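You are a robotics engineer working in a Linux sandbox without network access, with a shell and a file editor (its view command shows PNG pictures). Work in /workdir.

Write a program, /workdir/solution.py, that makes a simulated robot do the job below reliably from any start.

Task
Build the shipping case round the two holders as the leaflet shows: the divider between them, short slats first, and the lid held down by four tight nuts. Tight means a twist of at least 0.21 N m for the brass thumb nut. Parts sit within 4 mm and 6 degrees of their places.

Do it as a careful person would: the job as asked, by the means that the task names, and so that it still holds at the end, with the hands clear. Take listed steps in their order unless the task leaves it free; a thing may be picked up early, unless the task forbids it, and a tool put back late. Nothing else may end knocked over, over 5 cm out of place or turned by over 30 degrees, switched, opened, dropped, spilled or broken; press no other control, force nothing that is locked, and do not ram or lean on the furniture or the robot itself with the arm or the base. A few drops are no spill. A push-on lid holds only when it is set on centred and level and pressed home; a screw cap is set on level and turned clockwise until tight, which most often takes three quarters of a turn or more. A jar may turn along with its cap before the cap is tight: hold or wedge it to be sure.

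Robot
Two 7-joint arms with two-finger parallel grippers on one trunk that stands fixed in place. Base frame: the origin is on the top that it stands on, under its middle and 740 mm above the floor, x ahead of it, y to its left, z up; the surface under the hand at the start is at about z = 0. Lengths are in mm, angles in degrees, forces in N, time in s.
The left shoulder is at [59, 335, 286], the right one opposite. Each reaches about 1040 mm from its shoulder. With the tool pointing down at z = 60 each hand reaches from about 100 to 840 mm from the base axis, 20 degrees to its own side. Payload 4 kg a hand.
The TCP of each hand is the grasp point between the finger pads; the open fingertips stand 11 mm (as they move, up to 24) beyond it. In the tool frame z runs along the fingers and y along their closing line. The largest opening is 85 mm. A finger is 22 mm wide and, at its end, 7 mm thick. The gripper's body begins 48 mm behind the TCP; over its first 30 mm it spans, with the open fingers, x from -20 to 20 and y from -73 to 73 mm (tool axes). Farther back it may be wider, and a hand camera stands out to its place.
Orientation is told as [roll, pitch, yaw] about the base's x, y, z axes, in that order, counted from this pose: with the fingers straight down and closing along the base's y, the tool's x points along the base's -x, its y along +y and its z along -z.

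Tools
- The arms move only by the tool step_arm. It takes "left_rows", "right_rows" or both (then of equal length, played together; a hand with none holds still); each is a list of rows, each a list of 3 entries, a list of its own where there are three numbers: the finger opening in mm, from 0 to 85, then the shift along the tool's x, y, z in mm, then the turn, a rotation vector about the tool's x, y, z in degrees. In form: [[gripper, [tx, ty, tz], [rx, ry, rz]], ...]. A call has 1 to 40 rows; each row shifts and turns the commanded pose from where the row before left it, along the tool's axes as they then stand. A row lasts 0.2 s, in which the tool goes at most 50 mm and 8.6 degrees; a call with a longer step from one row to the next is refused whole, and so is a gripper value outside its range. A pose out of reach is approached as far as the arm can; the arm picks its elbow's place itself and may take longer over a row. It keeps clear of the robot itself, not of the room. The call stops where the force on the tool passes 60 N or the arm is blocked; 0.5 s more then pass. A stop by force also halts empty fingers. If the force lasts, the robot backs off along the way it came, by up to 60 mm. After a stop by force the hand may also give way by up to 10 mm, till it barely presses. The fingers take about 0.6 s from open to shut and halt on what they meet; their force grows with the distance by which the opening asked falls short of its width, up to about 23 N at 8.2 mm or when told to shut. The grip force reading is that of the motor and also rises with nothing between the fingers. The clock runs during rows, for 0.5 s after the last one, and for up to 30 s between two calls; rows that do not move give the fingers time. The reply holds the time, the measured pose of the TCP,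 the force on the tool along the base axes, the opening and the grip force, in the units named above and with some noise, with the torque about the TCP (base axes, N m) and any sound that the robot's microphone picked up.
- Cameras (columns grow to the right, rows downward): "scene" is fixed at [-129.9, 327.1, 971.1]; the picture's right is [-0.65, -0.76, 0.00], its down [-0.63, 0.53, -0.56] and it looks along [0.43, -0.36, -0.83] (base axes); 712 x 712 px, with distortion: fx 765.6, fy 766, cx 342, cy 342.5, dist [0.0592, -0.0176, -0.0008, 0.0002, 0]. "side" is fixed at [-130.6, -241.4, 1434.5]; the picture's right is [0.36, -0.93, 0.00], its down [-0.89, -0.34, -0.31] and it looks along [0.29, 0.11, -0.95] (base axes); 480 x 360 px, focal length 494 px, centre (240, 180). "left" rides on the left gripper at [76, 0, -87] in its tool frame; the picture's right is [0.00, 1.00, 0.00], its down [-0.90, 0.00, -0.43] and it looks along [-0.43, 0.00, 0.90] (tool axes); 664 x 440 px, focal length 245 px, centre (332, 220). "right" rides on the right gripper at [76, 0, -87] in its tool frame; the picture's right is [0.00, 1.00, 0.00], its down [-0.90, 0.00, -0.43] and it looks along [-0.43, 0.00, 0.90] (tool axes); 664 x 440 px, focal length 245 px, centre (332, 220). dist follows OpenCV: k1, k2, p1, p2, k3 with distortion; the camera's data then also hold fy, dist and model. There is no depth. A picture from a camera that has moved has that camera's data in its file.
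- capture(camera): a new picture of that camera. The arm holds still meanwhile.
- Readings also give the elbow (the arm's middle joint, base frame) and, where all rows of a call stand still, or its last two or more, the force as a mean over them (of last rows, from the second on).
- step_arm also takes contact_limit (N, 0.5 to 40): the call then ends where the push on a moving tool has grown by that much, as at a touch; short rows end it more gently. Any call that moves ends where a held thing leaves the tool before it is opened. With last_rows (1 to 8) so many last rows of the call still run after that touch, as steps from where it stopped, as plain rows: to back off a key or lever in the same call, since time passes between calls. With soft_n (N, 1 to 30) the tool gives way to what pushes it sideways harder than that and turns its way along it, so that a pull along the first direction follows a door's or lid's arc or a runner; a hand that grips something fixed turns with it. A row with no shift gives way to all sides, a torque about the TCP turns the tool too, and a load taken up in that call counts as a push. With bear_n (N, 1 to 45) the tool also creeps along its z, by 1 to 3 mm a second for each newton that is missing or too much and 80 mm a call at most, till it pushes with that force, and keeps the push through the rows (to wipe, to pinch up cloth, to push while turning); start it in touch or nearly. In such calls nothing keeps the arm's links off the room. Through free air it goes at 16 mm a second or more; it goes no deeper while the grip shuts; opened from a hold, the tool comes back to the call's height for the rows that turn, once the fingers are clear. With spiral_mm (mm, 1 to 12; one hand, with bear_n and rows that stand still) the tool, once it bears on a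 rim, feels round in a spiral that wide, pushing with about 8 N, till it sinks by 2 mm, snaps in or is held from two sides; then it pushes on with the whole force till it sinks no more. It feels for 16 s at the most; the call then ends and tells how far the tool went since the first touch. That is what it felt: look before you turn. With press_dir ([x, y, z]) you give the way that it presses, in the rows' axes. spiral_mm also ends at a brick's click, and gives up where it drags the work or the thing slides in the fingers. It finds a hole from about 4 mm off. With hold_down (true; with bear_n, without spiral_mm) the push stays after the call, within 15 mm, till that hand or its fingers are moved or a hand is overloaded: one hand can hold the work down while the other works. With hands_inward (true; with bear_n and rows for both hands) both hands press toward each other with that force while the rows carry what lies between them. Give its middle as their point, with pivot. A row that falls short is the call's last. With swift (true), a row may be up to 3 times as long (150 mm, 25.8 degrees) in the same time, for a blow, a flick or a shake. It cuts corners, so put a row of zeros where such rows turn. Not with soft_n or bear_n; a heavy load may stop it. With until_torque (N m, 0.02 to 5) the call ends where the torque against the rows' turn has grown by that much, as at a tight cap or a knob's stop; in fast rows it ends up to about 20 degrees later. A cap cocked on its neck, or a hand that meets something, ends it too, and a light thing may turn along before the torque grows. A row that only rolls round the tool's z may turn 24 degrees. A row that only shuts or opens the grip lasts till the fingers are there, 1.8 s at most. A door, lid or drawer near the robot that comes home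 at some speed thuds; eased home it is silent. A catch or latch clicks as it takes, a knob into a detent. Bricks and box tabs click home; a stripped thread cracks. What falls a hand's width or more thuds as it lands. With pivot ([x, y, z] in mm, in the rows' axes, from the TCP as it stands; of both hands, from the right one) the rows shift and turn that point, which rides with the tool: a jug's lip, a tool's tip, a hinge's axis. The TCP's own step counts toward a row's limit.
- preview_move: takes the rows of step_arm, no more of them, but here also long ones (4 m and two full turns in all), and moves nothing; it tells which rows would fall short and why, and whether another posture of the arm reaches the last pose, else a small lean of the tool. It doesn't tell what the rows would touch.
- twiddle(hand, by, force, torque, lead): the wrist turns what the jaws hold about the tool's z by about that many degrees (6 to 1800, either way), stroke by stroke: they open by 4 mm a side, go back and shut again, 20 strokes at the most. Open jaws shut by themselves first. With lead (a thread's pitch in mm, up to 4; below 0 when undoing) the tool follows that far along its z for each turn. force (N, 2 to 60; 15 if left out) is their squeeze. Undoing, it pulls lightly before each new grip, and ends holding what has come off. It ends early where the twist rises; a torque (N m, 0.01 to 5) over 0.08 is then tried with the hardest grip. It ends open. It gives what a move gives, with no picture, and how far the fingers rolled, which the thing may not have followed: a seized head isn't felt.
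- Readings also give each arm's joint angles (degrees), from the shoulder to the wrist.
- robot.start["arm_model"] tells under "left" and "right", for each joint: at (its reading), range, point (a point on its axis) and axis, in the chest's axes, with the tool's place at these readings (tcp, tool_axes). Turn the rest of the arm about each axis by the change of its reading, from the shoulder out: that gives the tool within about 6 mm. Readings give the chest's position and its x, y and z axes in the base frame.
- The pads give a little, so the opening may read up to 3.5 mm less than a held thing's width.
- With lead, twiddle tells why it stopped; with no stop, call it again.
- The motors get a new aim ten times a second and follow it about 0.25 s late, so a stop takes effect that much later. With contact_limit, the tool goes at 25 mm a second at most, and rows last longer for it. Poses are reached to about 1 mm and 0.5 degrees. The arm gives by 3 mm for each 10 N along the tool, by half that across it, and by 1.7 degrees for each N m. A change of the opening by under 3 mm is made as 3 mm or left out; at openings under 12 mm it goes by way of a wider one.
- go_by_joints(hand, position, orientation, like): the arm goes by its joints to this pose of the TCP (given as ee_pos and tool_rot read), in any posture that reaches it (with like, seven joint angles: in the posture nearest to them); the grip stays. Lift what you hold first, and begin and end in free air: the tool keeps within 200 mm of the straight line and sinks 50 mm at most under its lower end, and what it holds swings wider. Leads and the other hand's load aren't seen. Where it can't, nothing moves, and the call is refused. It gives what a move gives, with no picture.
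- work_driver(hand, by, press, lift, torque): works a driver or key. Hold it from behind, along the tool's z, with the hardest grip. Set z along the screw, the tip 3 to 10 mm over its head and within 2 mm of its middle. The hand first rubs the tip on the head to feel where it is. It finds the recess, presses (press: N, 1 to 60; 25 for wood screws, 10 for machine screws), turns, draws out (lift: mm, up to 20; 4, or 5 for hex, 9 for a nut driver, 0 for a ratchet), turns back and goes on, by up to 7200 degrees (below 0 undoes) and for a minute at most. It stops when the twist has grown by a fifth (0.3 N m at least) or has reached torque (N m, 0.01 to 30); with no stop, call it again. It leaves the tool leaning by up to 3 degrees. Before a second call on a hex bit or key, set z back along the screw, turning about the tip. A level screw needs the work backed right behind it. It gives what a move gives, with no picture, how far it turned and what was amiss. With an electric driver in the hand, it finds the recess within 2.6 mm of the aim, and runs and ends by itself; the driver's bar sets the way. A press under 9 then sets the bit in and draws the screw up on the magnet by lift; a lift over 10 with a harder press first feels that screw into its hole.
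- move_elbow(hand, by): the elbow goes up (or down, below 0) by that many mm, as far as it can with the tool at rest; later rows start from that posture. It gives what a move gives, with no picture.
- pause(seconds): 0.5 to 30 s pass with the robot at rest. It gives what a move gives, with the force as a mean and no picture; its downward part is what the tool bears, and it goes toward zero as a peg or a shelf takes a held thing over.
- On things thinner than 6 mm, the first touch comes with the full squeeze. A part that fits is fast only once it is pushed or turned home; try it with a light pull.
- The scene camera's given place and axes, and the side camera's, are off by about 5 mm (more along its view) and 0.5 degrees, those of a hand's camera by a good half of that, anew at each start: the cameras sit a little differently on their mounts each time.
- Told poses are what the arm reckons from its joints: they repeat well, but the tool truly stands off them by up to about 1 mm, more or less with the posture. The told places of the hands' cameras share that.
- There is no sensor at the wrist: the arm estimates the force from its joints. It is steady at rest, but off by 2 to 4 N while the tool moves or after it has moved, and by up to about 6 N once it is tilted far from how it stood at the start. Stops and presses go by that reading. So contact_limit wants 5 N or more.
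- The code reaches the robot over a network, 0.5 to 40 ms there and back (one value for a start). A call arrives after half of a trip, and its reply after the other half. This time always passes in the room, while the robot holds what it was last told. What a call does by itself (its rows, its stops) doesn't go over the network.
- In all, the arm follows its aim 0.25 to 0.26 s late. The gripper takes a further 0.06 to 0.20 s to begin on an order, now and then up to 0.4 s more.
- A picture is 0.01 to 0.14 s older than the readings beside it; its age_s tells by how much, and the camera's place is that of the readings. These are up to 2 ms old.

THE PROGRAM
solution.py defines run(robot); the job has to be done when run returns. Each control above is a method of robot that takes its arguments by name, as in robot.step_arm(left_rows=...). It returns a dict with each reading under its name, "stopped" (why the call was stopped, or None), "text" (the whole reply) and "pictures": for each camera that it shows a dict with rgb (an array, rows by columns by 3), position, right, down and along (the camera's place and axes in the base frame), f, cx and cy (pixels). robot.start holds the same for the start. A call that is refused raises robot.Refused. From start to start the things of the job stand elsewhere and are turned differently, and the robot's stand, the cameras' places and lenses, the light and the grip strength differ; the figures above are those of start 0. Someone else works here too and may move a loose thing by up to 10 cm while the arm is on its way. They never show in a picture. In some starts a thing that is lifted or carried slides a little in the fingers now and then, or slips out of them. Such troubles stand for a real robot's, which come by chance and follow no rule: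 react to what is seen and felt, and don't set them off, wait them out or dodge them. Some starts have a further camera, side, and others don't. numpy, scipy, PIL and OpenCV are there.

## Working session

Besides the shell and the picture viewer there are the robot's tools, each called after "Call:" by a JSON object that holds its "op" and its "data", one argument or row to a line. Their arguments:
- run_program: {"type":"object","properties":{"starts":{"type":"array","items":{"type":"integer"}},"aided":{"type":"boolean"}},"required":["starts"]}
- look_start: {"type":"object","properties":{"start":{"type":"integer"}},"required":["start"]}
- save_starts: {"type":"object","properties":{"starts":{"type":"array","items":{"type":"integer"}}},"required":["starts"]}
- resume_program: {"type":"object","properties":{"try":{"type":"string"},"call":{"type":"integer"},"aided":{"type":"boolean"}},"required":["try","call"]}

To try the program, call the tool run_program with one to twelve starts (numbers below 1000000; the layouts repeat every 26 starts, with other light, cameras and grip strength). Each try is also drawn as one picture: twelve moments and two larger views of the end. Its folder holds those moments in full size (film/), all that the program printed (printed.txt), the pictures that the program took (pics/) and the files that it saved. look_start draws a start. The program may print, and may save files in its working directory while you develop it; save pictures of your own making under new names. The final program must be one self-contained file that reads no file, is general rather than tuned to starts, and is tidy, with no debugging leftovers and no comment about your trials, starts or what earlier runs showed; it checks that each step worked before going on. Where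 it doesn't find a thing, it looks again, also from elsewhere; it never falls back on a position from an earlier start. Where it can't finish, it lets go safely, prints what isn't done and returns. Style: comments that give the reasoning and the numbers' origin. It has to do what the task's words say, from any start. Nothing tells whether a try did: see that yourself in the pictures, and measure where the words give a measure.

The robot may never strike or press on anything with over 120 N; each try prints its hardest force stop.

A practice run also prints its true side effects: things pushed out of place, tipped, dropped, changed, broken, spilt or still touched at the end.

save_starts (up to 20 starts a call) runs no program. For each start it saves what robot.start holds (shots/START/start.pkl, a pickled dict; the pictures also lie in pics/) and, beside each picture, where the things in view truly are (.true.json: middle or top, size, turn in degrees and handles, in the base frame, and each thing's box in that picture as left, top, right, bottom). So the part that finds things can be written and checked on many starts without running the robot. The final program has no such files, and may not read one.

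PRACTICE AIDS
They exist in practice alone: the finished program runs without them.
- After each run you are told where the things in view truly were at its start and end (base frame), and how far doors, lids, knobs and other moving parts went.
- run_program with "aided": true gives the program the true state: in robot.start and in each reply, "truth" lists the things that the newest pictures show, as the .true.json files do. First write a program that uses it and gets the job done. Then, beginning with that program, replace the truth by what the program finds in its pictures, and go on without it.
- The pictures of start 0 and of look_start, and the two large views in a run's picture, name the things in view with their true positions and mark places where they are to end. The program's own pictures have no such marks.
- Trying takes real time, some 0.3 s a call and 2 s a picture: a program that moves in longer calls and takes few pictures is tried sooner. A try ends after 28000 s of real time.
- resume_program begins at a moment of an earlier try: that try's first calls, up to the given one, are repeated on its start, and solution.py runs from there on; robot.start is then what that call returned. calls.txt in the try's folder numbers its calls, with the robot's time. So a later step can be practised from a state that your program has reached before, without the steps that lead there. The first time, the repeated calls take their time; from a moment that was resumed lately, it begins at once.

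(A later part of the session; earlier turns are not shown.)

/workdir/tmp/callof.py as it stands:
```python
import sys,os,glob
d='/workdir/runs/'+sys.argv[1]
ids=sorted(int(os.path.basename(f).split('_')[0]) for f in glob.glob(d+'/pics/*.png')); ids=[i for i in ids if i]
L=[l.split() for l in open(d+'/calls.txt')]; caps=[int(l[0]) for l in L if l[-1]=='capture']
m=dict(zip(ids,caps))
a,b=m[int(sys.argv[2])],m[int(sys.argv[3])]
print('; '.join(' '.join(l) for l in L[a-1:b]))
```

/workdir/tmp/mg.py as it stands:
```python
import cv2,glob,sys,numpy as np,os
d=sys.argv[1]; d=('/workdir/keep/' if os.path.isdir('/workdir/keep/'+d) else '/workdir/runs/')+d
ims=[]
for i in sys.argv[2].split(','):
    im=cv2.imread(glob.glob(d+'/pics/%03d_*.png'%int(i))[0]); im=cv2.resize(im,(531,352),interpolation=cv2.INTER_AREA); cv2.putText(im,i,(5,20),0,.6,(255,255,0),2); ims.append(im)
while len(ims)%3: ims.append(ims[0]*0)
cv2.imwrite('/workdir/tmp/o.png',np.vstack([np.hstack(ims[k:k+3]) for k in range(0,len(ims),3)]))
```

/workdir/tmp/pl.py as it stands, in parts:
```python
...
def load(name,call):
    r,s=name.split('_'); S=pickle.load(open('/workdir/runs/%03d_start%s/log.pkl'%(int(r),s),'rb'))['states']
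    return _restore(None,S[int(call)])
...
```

View /workdir/runs/066_start189/film.png

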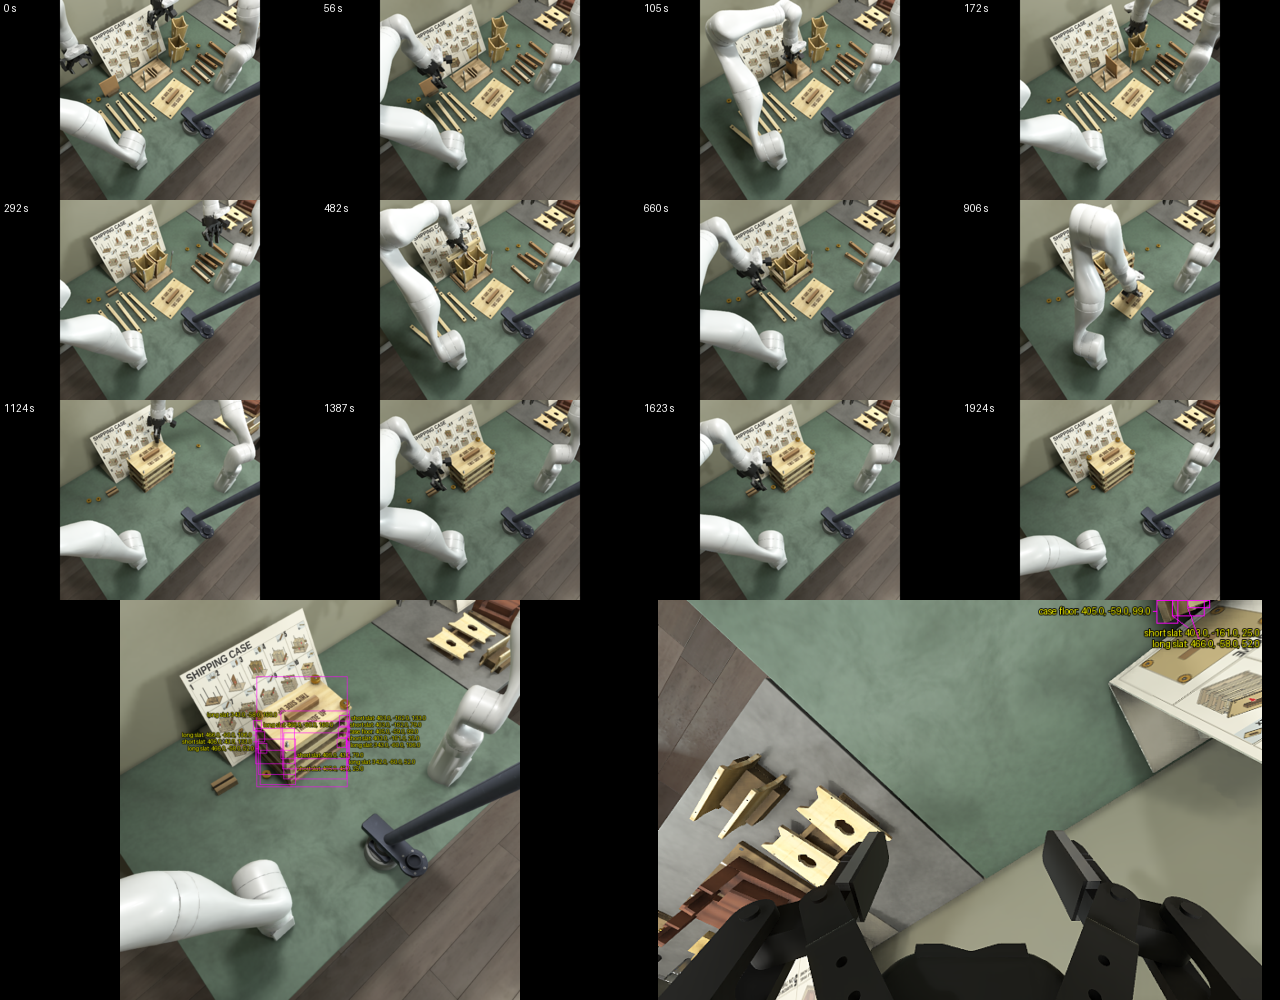

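View /workdir/runs/066_start194/film.png

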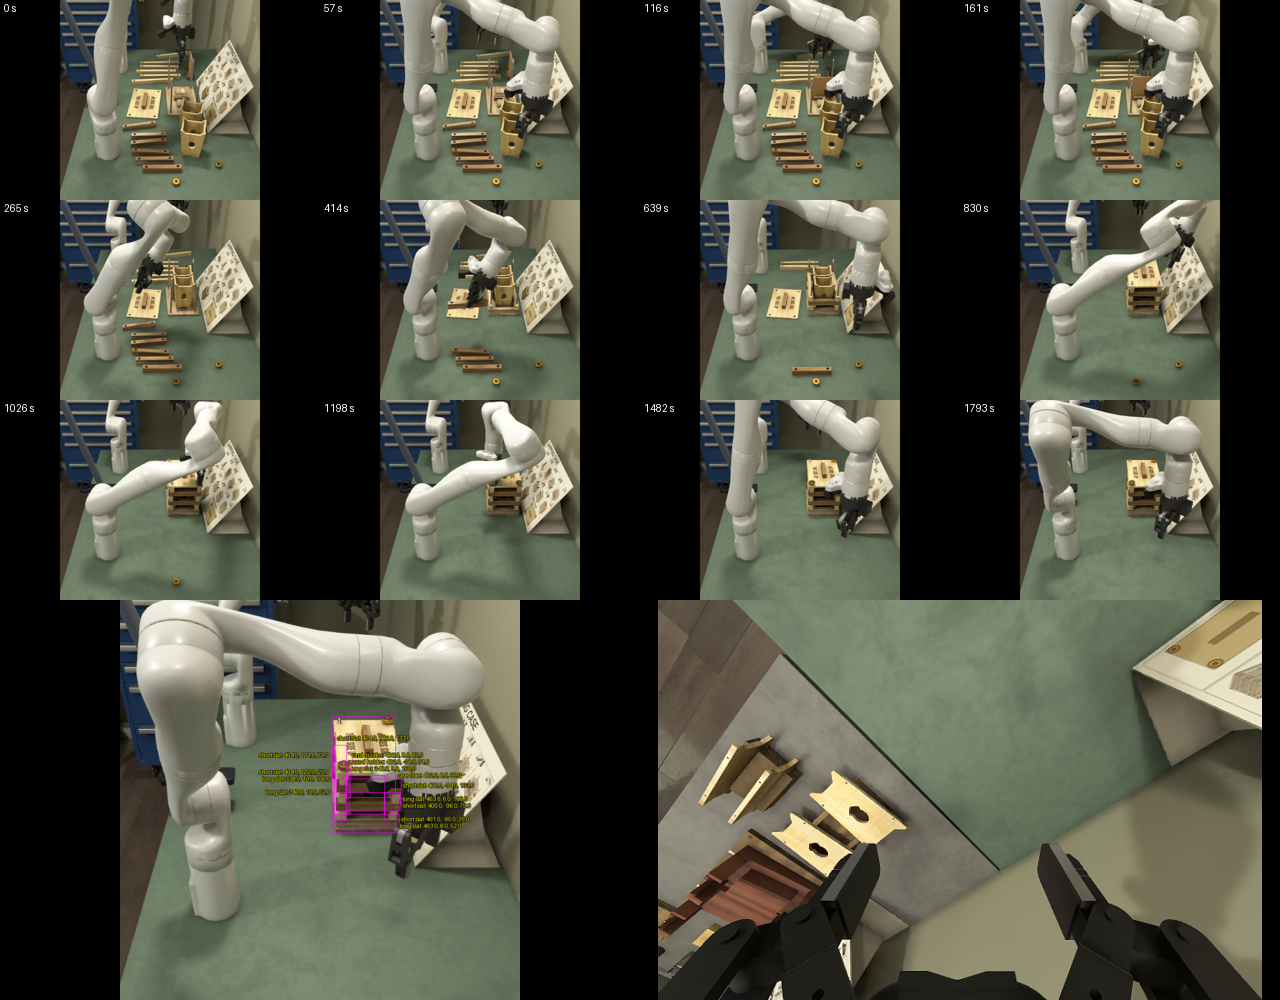

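```bash
cd /workdir && for r in 066_start189 066_start194; do echo $r; ls keep/$r/film; python3 - <<E
import os,glob,json,numpy as np
d='/workdir/keep/$r'
ids=sorted(int(os.path.basename(f).split('_')[0]) for f in glob.glob(d+'/pics/*.png')); ids=[i for i in ids if i]
L=[l.split() for l in open(d+'/calls.txt')]; caps=[l for l in L if l[-1]=='capture']
out=[]
for i,c in list(zip(ids,caps))[-125:]:
    f=glob.glob(d+'/pics/%03d_*.json'%i)[0]; j=json.load(open(f))
    out.append('%d%s c%s %s'%(i,f.split('_')[-1][0],c[0],np.round(j['position']).astype(int).tolist()))
print(' | '.join(out))
E
done
```

```text
066_start189
00_0s.png
01_56s.png
02_105s.png
03_172s.png
04_292s.png
05_482s.png
06_660s.png
07_906s.png
08_1124s.png
09_1387s.png
10_1623s.png
11_1924s.png
748l c697 [369, 464, 383] | 751l c700 [482, 351, 424] | 754l c703 [487, 392, 377] | 757l c706 [450, 204, 360] | 760l c709 [309, 133, 377] | 763l c712 [437, 129, 439] | 767r c716 [390, -307, 314] | 770r c719 [390, -307, 155] | 773r c722 [390, -307, 114] | 778r c726 [389, -216, 330] | 781r c729 [456, 10, 345] | 784r c732 [306, 9, 345] | 787r c735 [453, -89, 331] | 792r c740 [454, -89, 307] | 796r c744 [453, -90, 335] | 799r c747 [525, -116, 337] | 802r c750 [410, -210, 336] | 881r c827 [397, -186, 337] | 884r c830 [537, -138, 337] | 887r c833 [431, -414, 326] | 890r c836 [430, -414, 156] | 893r c839 [430, -414, 114] | 897r c843 [430, -241, 330] | 901r c846 [501, -16, 400] | 904r c849 [400, 34, 400] | 907r c852 [401, -116, 331] | 913r c858 [400, -116, 303] | 917r c862 [400, -116, 333] | 920r c865 [392, -107, 337] | 923r c868 [294, -218, 336] | 1007r c950 [274, -135, 336] | 1010r c953 [412, -191, 336] | 1014l c957 [412, 243, 316] | 1017l c960 [412, 244, 157] | 1020l c963 [412, 243, 114] | 1024l c967 [347, 118, 331] | 1029l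 c972 [359, 471, 383] | 1032l c975 [474, 360, 424] | 1035l c978 [479, 399, 378] | 1038l c981 [442, 212, 359] | 1042l c984 [300, 142, 379] | 1045l c987 [428, 137, 438] | 1048l c990 [282, 200, 397] | 1051l c993 [231, 39, 397] | 1054l c996 [344, -83, 398] | 1057l c999 [506, -47, 397] | 1060l c1002 [557, 112, 397] | 1063l c1005 [445, 235, 398] | 1066l c1008 [439, 291, 317] | 1069l c1011 [440, 292, 156] | 1072l c1014 [439, 291, 114] | 1077l c1019 [346, 117, 330] | 1080l c1022 [308, -105, 346] | 1083l c1025 [409, -157, 401] | 1087l c1028 [409, -6, 332] | 1093l c1034 [408, -6, 304] | 1097l c1038 [408, -6, 332] | 1100l c1041 [478, -33, 337] | 1103l c1044 [456, 119, 337] | 1171l c1111 [502, 112, 337] | 1174l c1114 [433, -25, 337] | 1177l c1117 [361, 471, 383] | 1180l c1120 [473, 362, 425] | 1183l c1123 [478, 400, 377] | 1186l c1126 [441, 213, 360] | 1190l c1129 [300, 140, 378] | 1193l c1132 [429, 137, 439] | 1196l c1135 [372, 440, 382] | 1199l c1138 [484, 328, 424] | 1202l c1141 [489, 367, 377] | 1205l c1144 [451, 180, 361] | 1208l c1147 [311, 108, 378] | 1211l c1150 [439, 105, 438] | 1215r c1154 [372, -488, 380] | 1218r c1157 [485, -377, 422] | 1221r c1160 [486, -417, 376] | 1224r c1163 [451, -230, 359] | 1227r c1166 [312, -160, 378] | 1230r c1169 [442, -153, 437] | 1233r c1172 [394, -436, 381] | 1236r c1175 [506, -326, 423] | 1239r c1178 [508, -366, 377] | 1243r c1181 [469, -178, 359] | 1246r c1184 [334, -106, 377] | 1250l c1188 [391, 491, 382] | 1253l c1191 [505, 379, 424] | 1256l c1194 [509, 419, 378] | 1259l c1197 [473, 232, 360] | 1262l c1200 [333, 160, 378] | 1265l c1203 [460, 158, 439] | 1268l c1206 [331, 458, 380] | 1271l c1209 [448, 348, 425] | 1274l c1212 [452, 386, 377] | 1277l c1215 [414, 199, 359] | 1280l c1218 [273, 128, 379] | 1283l c1221 [401, 125, 439] | 1287r c1225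 [334, -468, 380] | 1290r c1228 [448, -359, 424] | 1293r c1231 [449, -398, 376] | 1296r c1234 [412, -211, 359] | 1299r c1237 [275, -140, 377] | 1303r c1240 [405, -135, 437] | 1306r c1243 [400, -484, 382] | 1309r c1246 [514, -375, 423] | 1312r c1249 [514, -414, 376] | 1315r c1252 [478, -227, 359] | 1318r c1255 [340, -156, 377] | 1321r c1258 [469, -150, 438] | 1325l c1262 [398, 443, 383] | 1328l c1265 [512, 330, 424] | 1331l c1268 [516, 372, 378] | 1334l c1271 [479, 183, 360] | 1337l c1274 [339, 113, 378] | 1340l c1277 [361, 498, 382] | 1343l c1280 [476, 387, 425] | 1346l c1283 [479, 427, 378] | 1349l c1286 [442, 239, 360] | 1352l c1289 [302, 168, 379] | 1355l c1292 [430, 165, 439] | 1360r c1296 [363, -429, 380] | 1363r c1299 [476, -319, 424] | 1366r c1302 [476, -358, 377] | 1369r c1305 [441, -171, 358] | 1372r c1308 [303, -100, 376] | 1375r c1311 [433, -95, 437]
066_start194
00_0s.png
01_57s.png
02_116s.png
03_161s.png
04_265s.png
05_414s.png
06_639s.png
07_830s.png
08_1026s.png
09_1198s.png
10_1482s.png
11_1793s.png
661l c611 [400, -30, 352] | 665r c615 [371, -464, 380] | 668r c618 [484, -354, 422] | 671r c621 [484, -392, 377] | 674r c624 [448, -207, 359] | 677r c627 [310, -135, 378] | 681r c630 [440, -130, 437] | 685l c634 [368, 464, 382] | 688l c637 [482, 350, 424] | 691l c640 [487, 392, 377] | 694l c643 [450, 205, 360] | 697l c646 [310, 133, 379] | 700l c649 [437, 129, 439] | 704r c653 [579, -442, 315] | 708r c656 [578, -440, 156] | 711r c659 [578, -441, 114] | 716r c664 [472, -247, 329] | 719r c667 [434, -74, 346] | 722r c670 [533, 27, 346] | 725r c673 [534, -124, 330] | 730r c678 [532, -123, 304] | 734r c682 [532, -123, 334] | 737r c685 [513, -43, 336] | 740r c688 [413, -151, 337] | 818r c763 [394, -67, 336] | 821r c766 [531, -125, 336] | 824r c769 [406, -493, 327]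 | 827r c772 [405, -494, 156] | 830r c775 [406, -493, 115] | 835r c780 [404, -221, 330] | 838r c783 [462, 4, 344] | 842r c786 [463, 53, 344] | 845r c789 [412, -96, 328] | 850r c794 [412, -96, 303] | 854r c798 [412, -96, 332] | 857r c801 [377, -32, 336] | 860r c804 [298, -158, 336] | 947r c889 [276, -54, 335] | 950r c892 [400, -136, 336] | 954l c896 [550, 331, 313] | 957l c899 [549, 331, 157] | 960l c902 [549, 332, 114] | 965l c906 [480, 235, 331] | 968l c909 [442, 59, 346] | 971l c912 [442, 9, 346] | 974l c915 [541, 108, 332] | 979l c920 [542, 108, 304] | 983l c924 [542, 108, 330] | 986l c927 [484, 35, 337] | 989l c930 [444, 184, 336] | 1073l c1012 [515, 50, 336] | 1076l c1015 [446, 184, 336] | 1079l c1018 [604, 320, 328] | 1082l c1021 [604, 320, 157] | 1085l c1024 [604, 319, 114] | 1092l c1031 [359, 472, 382] | 1095l c1034 [475, 360, 425] | 1098l c1037 [478, 399, 377] | 1101l c1040 [441, 212, 358] | 1104l c1043 [300, 140, 378] | 1107l c1046 [429, 138, 439] | 1110l c1049 [276, 322, 397] | 1114l c1052 [300, 157, 397] | 1117l c1055 [454, 95, 398] | 1120l c1058 [587, 197, 398] | 1123l c1061 [563, 363, 398] | 1126l c1064 [407, 425, 398] | 1129l c1067 [369, 440, 382] | 1132l c1070 [484, 326, 424] | 1135l c1073 [490, 368, 377] | 1138l c1076 [451, 180, 360] | 1141l c1079 [311, 109, 378] | 1144l c1082 [439, 106, 439] | 1148r c1086 [372, -487, 380] | 1151r c1089 [486, -378, 424] | 1154r c1092 [486, -418, 377] | 1157r c1095 [449, -230, 358] | 1161r c1098 [313, -160, 377] | 1164r c1101 [442, -153, 437] | 1167r c1104 [395, -436, 382] | 1170r c1107 [505, -326, 424] | 1173r c1110 [507, -366, 377] | 1176r c1113 [470, -178, 359] | 1179r c1116 [334, -108, 377] | 1183l c1120 [391, 492, 382] | 1186l c1123 [505, 379, 424] | 1189l c1126 [510, 420, 377] | 1192l c1129 [472, 231, 359] | 1195l c1132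 [331, 160, 378] | 1198l c1135 [460, 159, 439] | 1201l c1138 [332, 459, 382] | 1204l c1141 [448, 347, 425] | 1207l c1144 [451, 386, 376] | 1210l c1147 [413, 199, 360] | 1213l c1150 [274, 128, 378] | 1217l c1153 [401, 124, 439] | 1221r c1157 [336, -469, 381] | 1224r c1160 [448, -358, 423] | 1227r c1163 [448, -398, 377] | 1230r c1166 [412, -211, 359] | 1233r c1169 [275, -141, 378] | 1236r c1172 [404, -135, 437] | 1239r c1175 [401, -485, 382] | 1242r c1178 [514, -374, 423] | 1245r c1181 [514, -414, 377] | 1248r c1184 [478, -228, 359] | 1251r c1187 [340, -155, 376] | 1254r c1190 [470, -150, 438] | 1258l c1194 [398, 444, 382] | 1261l c1197 [512, 330, 425] | 1264l c1200 [517, 371, 377] | 1267l c1203 [479, 184, 360] | 1270l c1206 [339, 112, 378] | 1274l c1209 [360, 499, 383] | 1277l c1212 [475, 386, 425] | 1280l c1215 [480, 427, 377] | 1283l c1218 [442, 239, 359] | 1286l c1221 [301, 168, 378] | 1289l c1224 [430, 165, 439] | 1293r c1228 [363, -429, 380] | 1296r c1231 [476, -318, 423] | 1299r c1234 [477, -358, 377] | 1302r c1237 [441, -171, 358] | 1305r c1240 [302, -100, 377] | 1308r c1243 [432, -94, 437]
```

```bash
cd /workdir && cat dev/p3_arm.py
```

```text
# ---------------------------------------------------------------- moving

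DOWN = pose(pitch=180)                  # the tool's axes at roll, pitch and yaw zero
UPPER_ARM, FOREARM, WRIST = 421.0, 314.0, 310.0     # from the arm model; the last one ends at the TCP
UPRIGHT = 280                           # with the wrist this far out from the shoulder the upper arm is upright
TRAVEL_Z = ROD_TOP + 18                 # nothing on the table is taller than the rods
TOUCH = 8                               # N; the force reading is off by up to 4 N in motion


def lean_and_yaw(tool):
    """The tool's turn from straight down as a lean about a level axis (x, y) and then a yaw.
    Unlike roll and pitch, this stays well defined when the tool lies level."""
    x, y, z = (tool @ DOWN)[2, :3]
    lean = unit([y, -x, 0]) * np.degrees(np.arccos(np.clip(z, -1, 1)))
    level = tool @ DOWN @ twist(np.r_[0, 0, 0, -lean])
    return np.r_[lean[:2], np.degrees(np.arctan2(level[1, 0], level[0, 0]))]


class Trouble(Exception):
    """A step didn't go as planned. It may be tried again after a new look."""


class Arm:
    """One hand: where it is, what it holds, and how to move it and look with it."""

    def __init__(self, robot, name):
        self.robot, self.name, self.side = robot, name, 1 if name == "left" else -1
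        start = robot.start
        self.shoulder = np.add(start["chest position"], start["arm_model"][name]["point"][1])
        self.grip, self.idle_twist = float(np.clip(start[name + "_grip_width"], 0, 85)), 0.0
        self.read(start)
        self.holder = inverse(self.tool) @ camera_pose(start["pictures"][name])
        self.mount, self.calibrated = np.zeros(6), False
        self.load = None                # the part in the fingers, with its pose in the tool frame
        self.slipped_at = None          # where a part fell from them that hasn't been found yet
        self.keep_out = joined()        # the solids that stand higher than the rods

    def read(self, reply):
        self.tool = pose(*reply[self.name + "_ee_pos"], *reply[self.name + "_tool_rot"]) @ DOWN
        self.opening, self.joints = reply[self.name + "_grip_width"], reply[self.name + "_joint angles"]
        # The twist against a clockwise turn. Its zero wanders, so it is averaged while the fingers are open.
        reading = -float(np.dot(reply[self.name + "_moment"], self.tool[:3, 2]))
        if self.grip > 0:
            self.idle_twist += (reading - self.idle_twist) / 5
        self.twist = reading - self.idle_twist

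    def look(self):
        """A picture is up to 0.14 s older than the camera's told place, so the arm is left to settle first."""
        self.read(self.robot.pause(seconds=0.5))
        picture = self.robot.capture(camera=self.name)["pictures"][self.name]
        return View(picture, self.holder, self.mount, self.opening, self.load.solids() if self.load else ())

    # ---- what the arm can reach

    def middle_yaw(self, tool):
        """The middle of the last joint's range lies 140 degrees round from the arm's own direction."""
        x, y, _ = carry(tool, -WRIST * Z) - self.shoulder
        return np.degrees(np.arctan2(y, x)) + 140 * self.side

    def yaw(self, tool):
        """The tool's yaw, counted within that range, so that no move winds past the joint's stop."""
        middle = self.middle_yaw(tool)
        return middle + (lean_and_yaw(tool)[2] - middle + 180) % 360 - 180

    def polar(self, tool):
        """The wrist's distance and bearing from the shoulder, seen from above; the TCP's height;
        and the tool's lean and yaw."""
        x, y, _ = carry(tool, -WRIST * Z) - self.shoulder
        return np.r_[np.hypot(x, y), np.degrees(np.arctan2(y, x)), tool[2, 3], lean_and_yaw(tool)[:2], self.yaw(tool)]

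    def from_polar(self, distance, bearing, z, roll, pitch, yaw):
        tool = pose(z=z, yaw=yaw) @ twist([0, 0, 0, roll, pitch, 0]) @ DOWN
        wrist = self.shoulder + carry(pose(yaw=bearing), distance * X)
        return shifted(tool, (wrist + WRIST * tool[:3, 2]) * (1, 1, 0))

    def strain(self, tool):
        """How near the pose is to the joints' limits; it is in reach below 1. The elbow's range
        keeps the wrist 243 to 734 mm from the shoulder, and the wrist bends by up to 117 degrees."""
        line = carry(tool, -WRIST * Z) - self.shoulder
        length, out = np.linalg.norm(line), unit(line)
        cosine = np.clip((FOREARM ** 2 + length ** 2 - UPPER_ARM ** 2) / (2 * FOREARM * length), -1, 1)
        forearm = out * cosine - unit(Z - out[2] * out) * np.sqrt(1 - cosine ** 2)
        bend = np.degrees(np.arccos(forearm @ tool[:3, 2]))
        return max(abs(length - 488) / 236, bend / 112, abs(self.yaw(tool) - self.middle_yaw(tool)) / 176)

    def bulk(self):
        """Points on the hand and its load, in the tool frame."""
        points = hand_points(round(self.opening))
        if self.load is None:
            return points
        shape = self.load.shape
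        return np.vstack([points, carry(self.load.pose, np.vstack([shape.feet, shape.edges[::3, :3]]))])

    def aloft(self, tool):
        """The pose raised until fingers and load clear everything on the table."""
        return shifted(tool, max(TRAVEL_Z - carry(tool, self.bulk())[:, 2].min(), 0) * Z)

    # ---- rows

    def between(self, start, end, shares):
        """Poses on the way from start to end, on an arc round the shoulder."""
        a, b = self.polar(start), self.polar(end)
        return [self.from_polar(*(a + share * (b - a))) for share in shares]

    def rows(self, way, step):
        """Rows along the poses, of at most step mm and 8.2 degrees (the limits are 50 and 8.6), with
        a half step at each end for a gentle start and stop."""
        rows = []
        for start, end in itertools.pairwise(way):
            marks = self.between(start, end, np.arange(9) / 8)
            eighths = [untwist(inverse(a) @ b) for a, b in itertools.pairwise(marks)]
            count = int(np.ceil(8 * (np.linalg.norm(np.reshape(eighths, (8, 2, 3)), axis=2) / (step, 8.2)).max()))
            shares = [0, 1] if count < 2 else np.clip((np.arange(count + 2) - 0.5) / count, 0, 1)
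            for a, b in itertools.pairwise(self.between(start, end, shares)):
                row = untwist(inverse(a) @ b)
                rows.append([self.grip, row[:3].tolist(), row[3:].tolist()])
        return rows

    def send(self, rows, **options):
        for first in range(0, len(rows), 40):
            reply = self.robot.step_arm(**{self.name + "_rows": rows[first:first + 40]}, **options)
            self.read(reply)
            if self.load and self.opening < self.load.shape.width - 4:
                name, self.load, self.slipped_at = self.load.shape.name, None, self.tool[:2, 3]
                raise Trouble(f"the {name} slipped out of the fingers")
            if reply["stopped"]:
                return reply["stopped"]
        return None

    def play(self, rows, **options):
        """Plays the rows; gives the reason if the tool didn't get to their end. Rows are always
        counted from the measured pose, so the joints' lag doesn't add up from move to move."""
        aim = functools.reduce(np.matmul, (twist(np.r_[shift, turn]) for _, shift, turn in rows), self.tool)
        stopped = self.send(rows, **options)
        miss = untwist(inverse(aim) @ self.tool)
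        if stopped or (np.linalg.norm(miss[:3]) < 10 and np.linalg.norm(miss[3:]) < 3):
            return stopped
        self.send(self.rows([aim, self.tool], 47))      # only a stop calls the commanded pose back by itself
        return "out of reach"

    # ---- moves

    def move(self, *targets):
        """Through free air; slowly with a nut, which would roll far if it were thrown."""
        stopped = self.play(self.rows([self.tool, *targets], 20 if self.load and self.load.shape in NUT_SHAPES else 47))
        if stopped:
            raise Trouble(f"the {self.name} hand didn't get where it was sent: {stopped}")

    def feel(self, target, force=TOUCH):
        """Slowly toward the target; True if a touch ended the move."""
        return self.play(self.rows([self.tool, target], 5), contact_limit=force) is not None

        self.grip = float(opening)
        self.play([[self.grip, [0, 0, 0], [0, 0, 0]]])

    def roll(self, turn, lead=0.0, **options):
        """Turns the tool about its own z, following a thread of that lead; True if it was stopped."""
        count = int(abs(turn) // 23.9) + 1
        return self.play([[self.grip, [0, 0, lead * turn / 360 / count], [0, 0, turn / count]]] * count,
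                         **options) is not None

    def route(self, start, end):
        """The way between two raised poses. A turn made with the upper arm upright winds the shoulder up,
        and swings the load against the arm's column. So wide turns are made farther out, if there is room.
        A leaning tool swings wide as it turns; where that has no room, it is set straight for the turn."""
        a, b = self.polar(start), self.polar(end)
        ways = [[start, end]] if np.abs(a - b)[[1, 5]].max() < 30 else []
        for kept, distance, lift in itertools.product((1, 0), UPRIGHT + np.array([150, 100, 50]), (0, 70, 140)):
            turn = [self.from_polar(max(kept * out, distance), bearing, z + lift, kept * roll, kept * pitch, yaw)
                    for out, bearing, z, roll, pitch, yaw in (a, b)]
            ways.append([start, *turn, end])
        bulk = self.bulk()

        def room(tools):
            points = np.vstack([carry(tool, bulk) for tool in tools])
            return (min(clearance(points, self.keep_out), points[:, 2].min() - TRAVEL_Z + 35, 30)
                    - 300 * max(max(map(self.strain, tools)) - 1, 0))

        enough, rooms = room([start, end]) - 3, []
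        for way in ways:
            legs = itertools.pairwise(way)
            rooms.append(room([tool for leg in legs for tool in self.between(*leg, np.arange(16) / 16)]))
            if rooms[-1] > enough:
                break
        return ways[np.argmax(rooms)]

    def travel(self, target):
        """Up, across and down to the target."""
        if self.wound_up():
            self.unwind()
        way = [self.tool, *self.route(self.aloft(self.tool), self.aloft(target)), target]
        self.move(*(a for before, a in itertools.pairwise(way[:-1]) if differ(a, before) and differ(a, target)), target)

    def park(self):
        """To its own side, clear of where the other hand works."""
        rest = pose(420, 500 * self.side, 300, yaw=40 * self.side) @ DOWN
        if apart(self.tool, rest) > 30:
            self.travel(rest)

    # ---- the posture

    def last_joint(self, tool):
        """About where the last joint stands at that pose in the usual posture."""
        return 20 - self.side * (self.yaw(tool) - self.middle_yaw(tool))

    def wound_up(self):
        """The arm picks its own elbow, and may come to stand with its shoulder turned half round, or
        with its wrist on the far side of the last joint's stop."""
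        first, second, third, *_, last = self.joints
        return second < -15 or max(abs(first), abs(third)) > 145 or abs(last - self.last_joint(self.tool)) > 180

    def unwind(self):
        """Back to the usual posture. With the upper arm upright the first and third joints turn about
        the same line, so there they can be turned back without the hand swinging far."""
        _, bearing, *_, yaw = self.polar(self.tool)
        self.play(self.rows([self.tool, self.aloft(self.tool), self.from_polar(330, bearing, 430, 0, 0, yaw)], 47))
        target = self.from_polar(350, bearing, 430, 0, 0, bearing + 90 * self.side)
        try:
            self.read(self.robot.move_elbow(hand=self.name, by=100))
            self.read(self.robot.go_by_joints(
                hand=self.name, position=target[:3, 3].tolist(), orientation=angles(target @ DOWN).tolist(),
                like=[float(-bearing * self.side), 5, 0, 80, 0, 95, float(self.last_joint(target))]))
        except self.robot.Refused as refusal:
            print(f"The {self.name} arm keeps its posture: {refusal}")
```

```bash
cd /workdir && python3 tmp/mg.py 066_start189 1024,1038,1042,1045,1048,1051,1060,1063,1208 && cp tmp/o.png tmp/o1.png && python3 tmp/mg.py 066_start194 1085,1092,1095,1098,1101,1110,1117,1120,1123 && python3 tmp/callof.py 066_start194 1085 1092; python3 tmp/callof.py 066_start189 1020 1029
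```

```text
1024 1439.5 s capture; 1025 1440.4 s step_arm; 1026 1442.7 s step_arm; 1027 1443.8 s step_arm; 1028 1445.5 s step_arm; 1029 1453.8 s step_arm; 1030 1454.9 s pause; 1031 1454.9 s capture
963 1354.0 s capture; 964 1355.1 s step_arm; 965 1361.8 s step_arm; 966 1362.9 s pause; 967 1362.9 s capture; 968 1364.7 s step_arm; 969 1365.6 s step_arm; 970 1369.1 s step_arm; 971 1370.2 s pause; 972 1370.2 s capture
```

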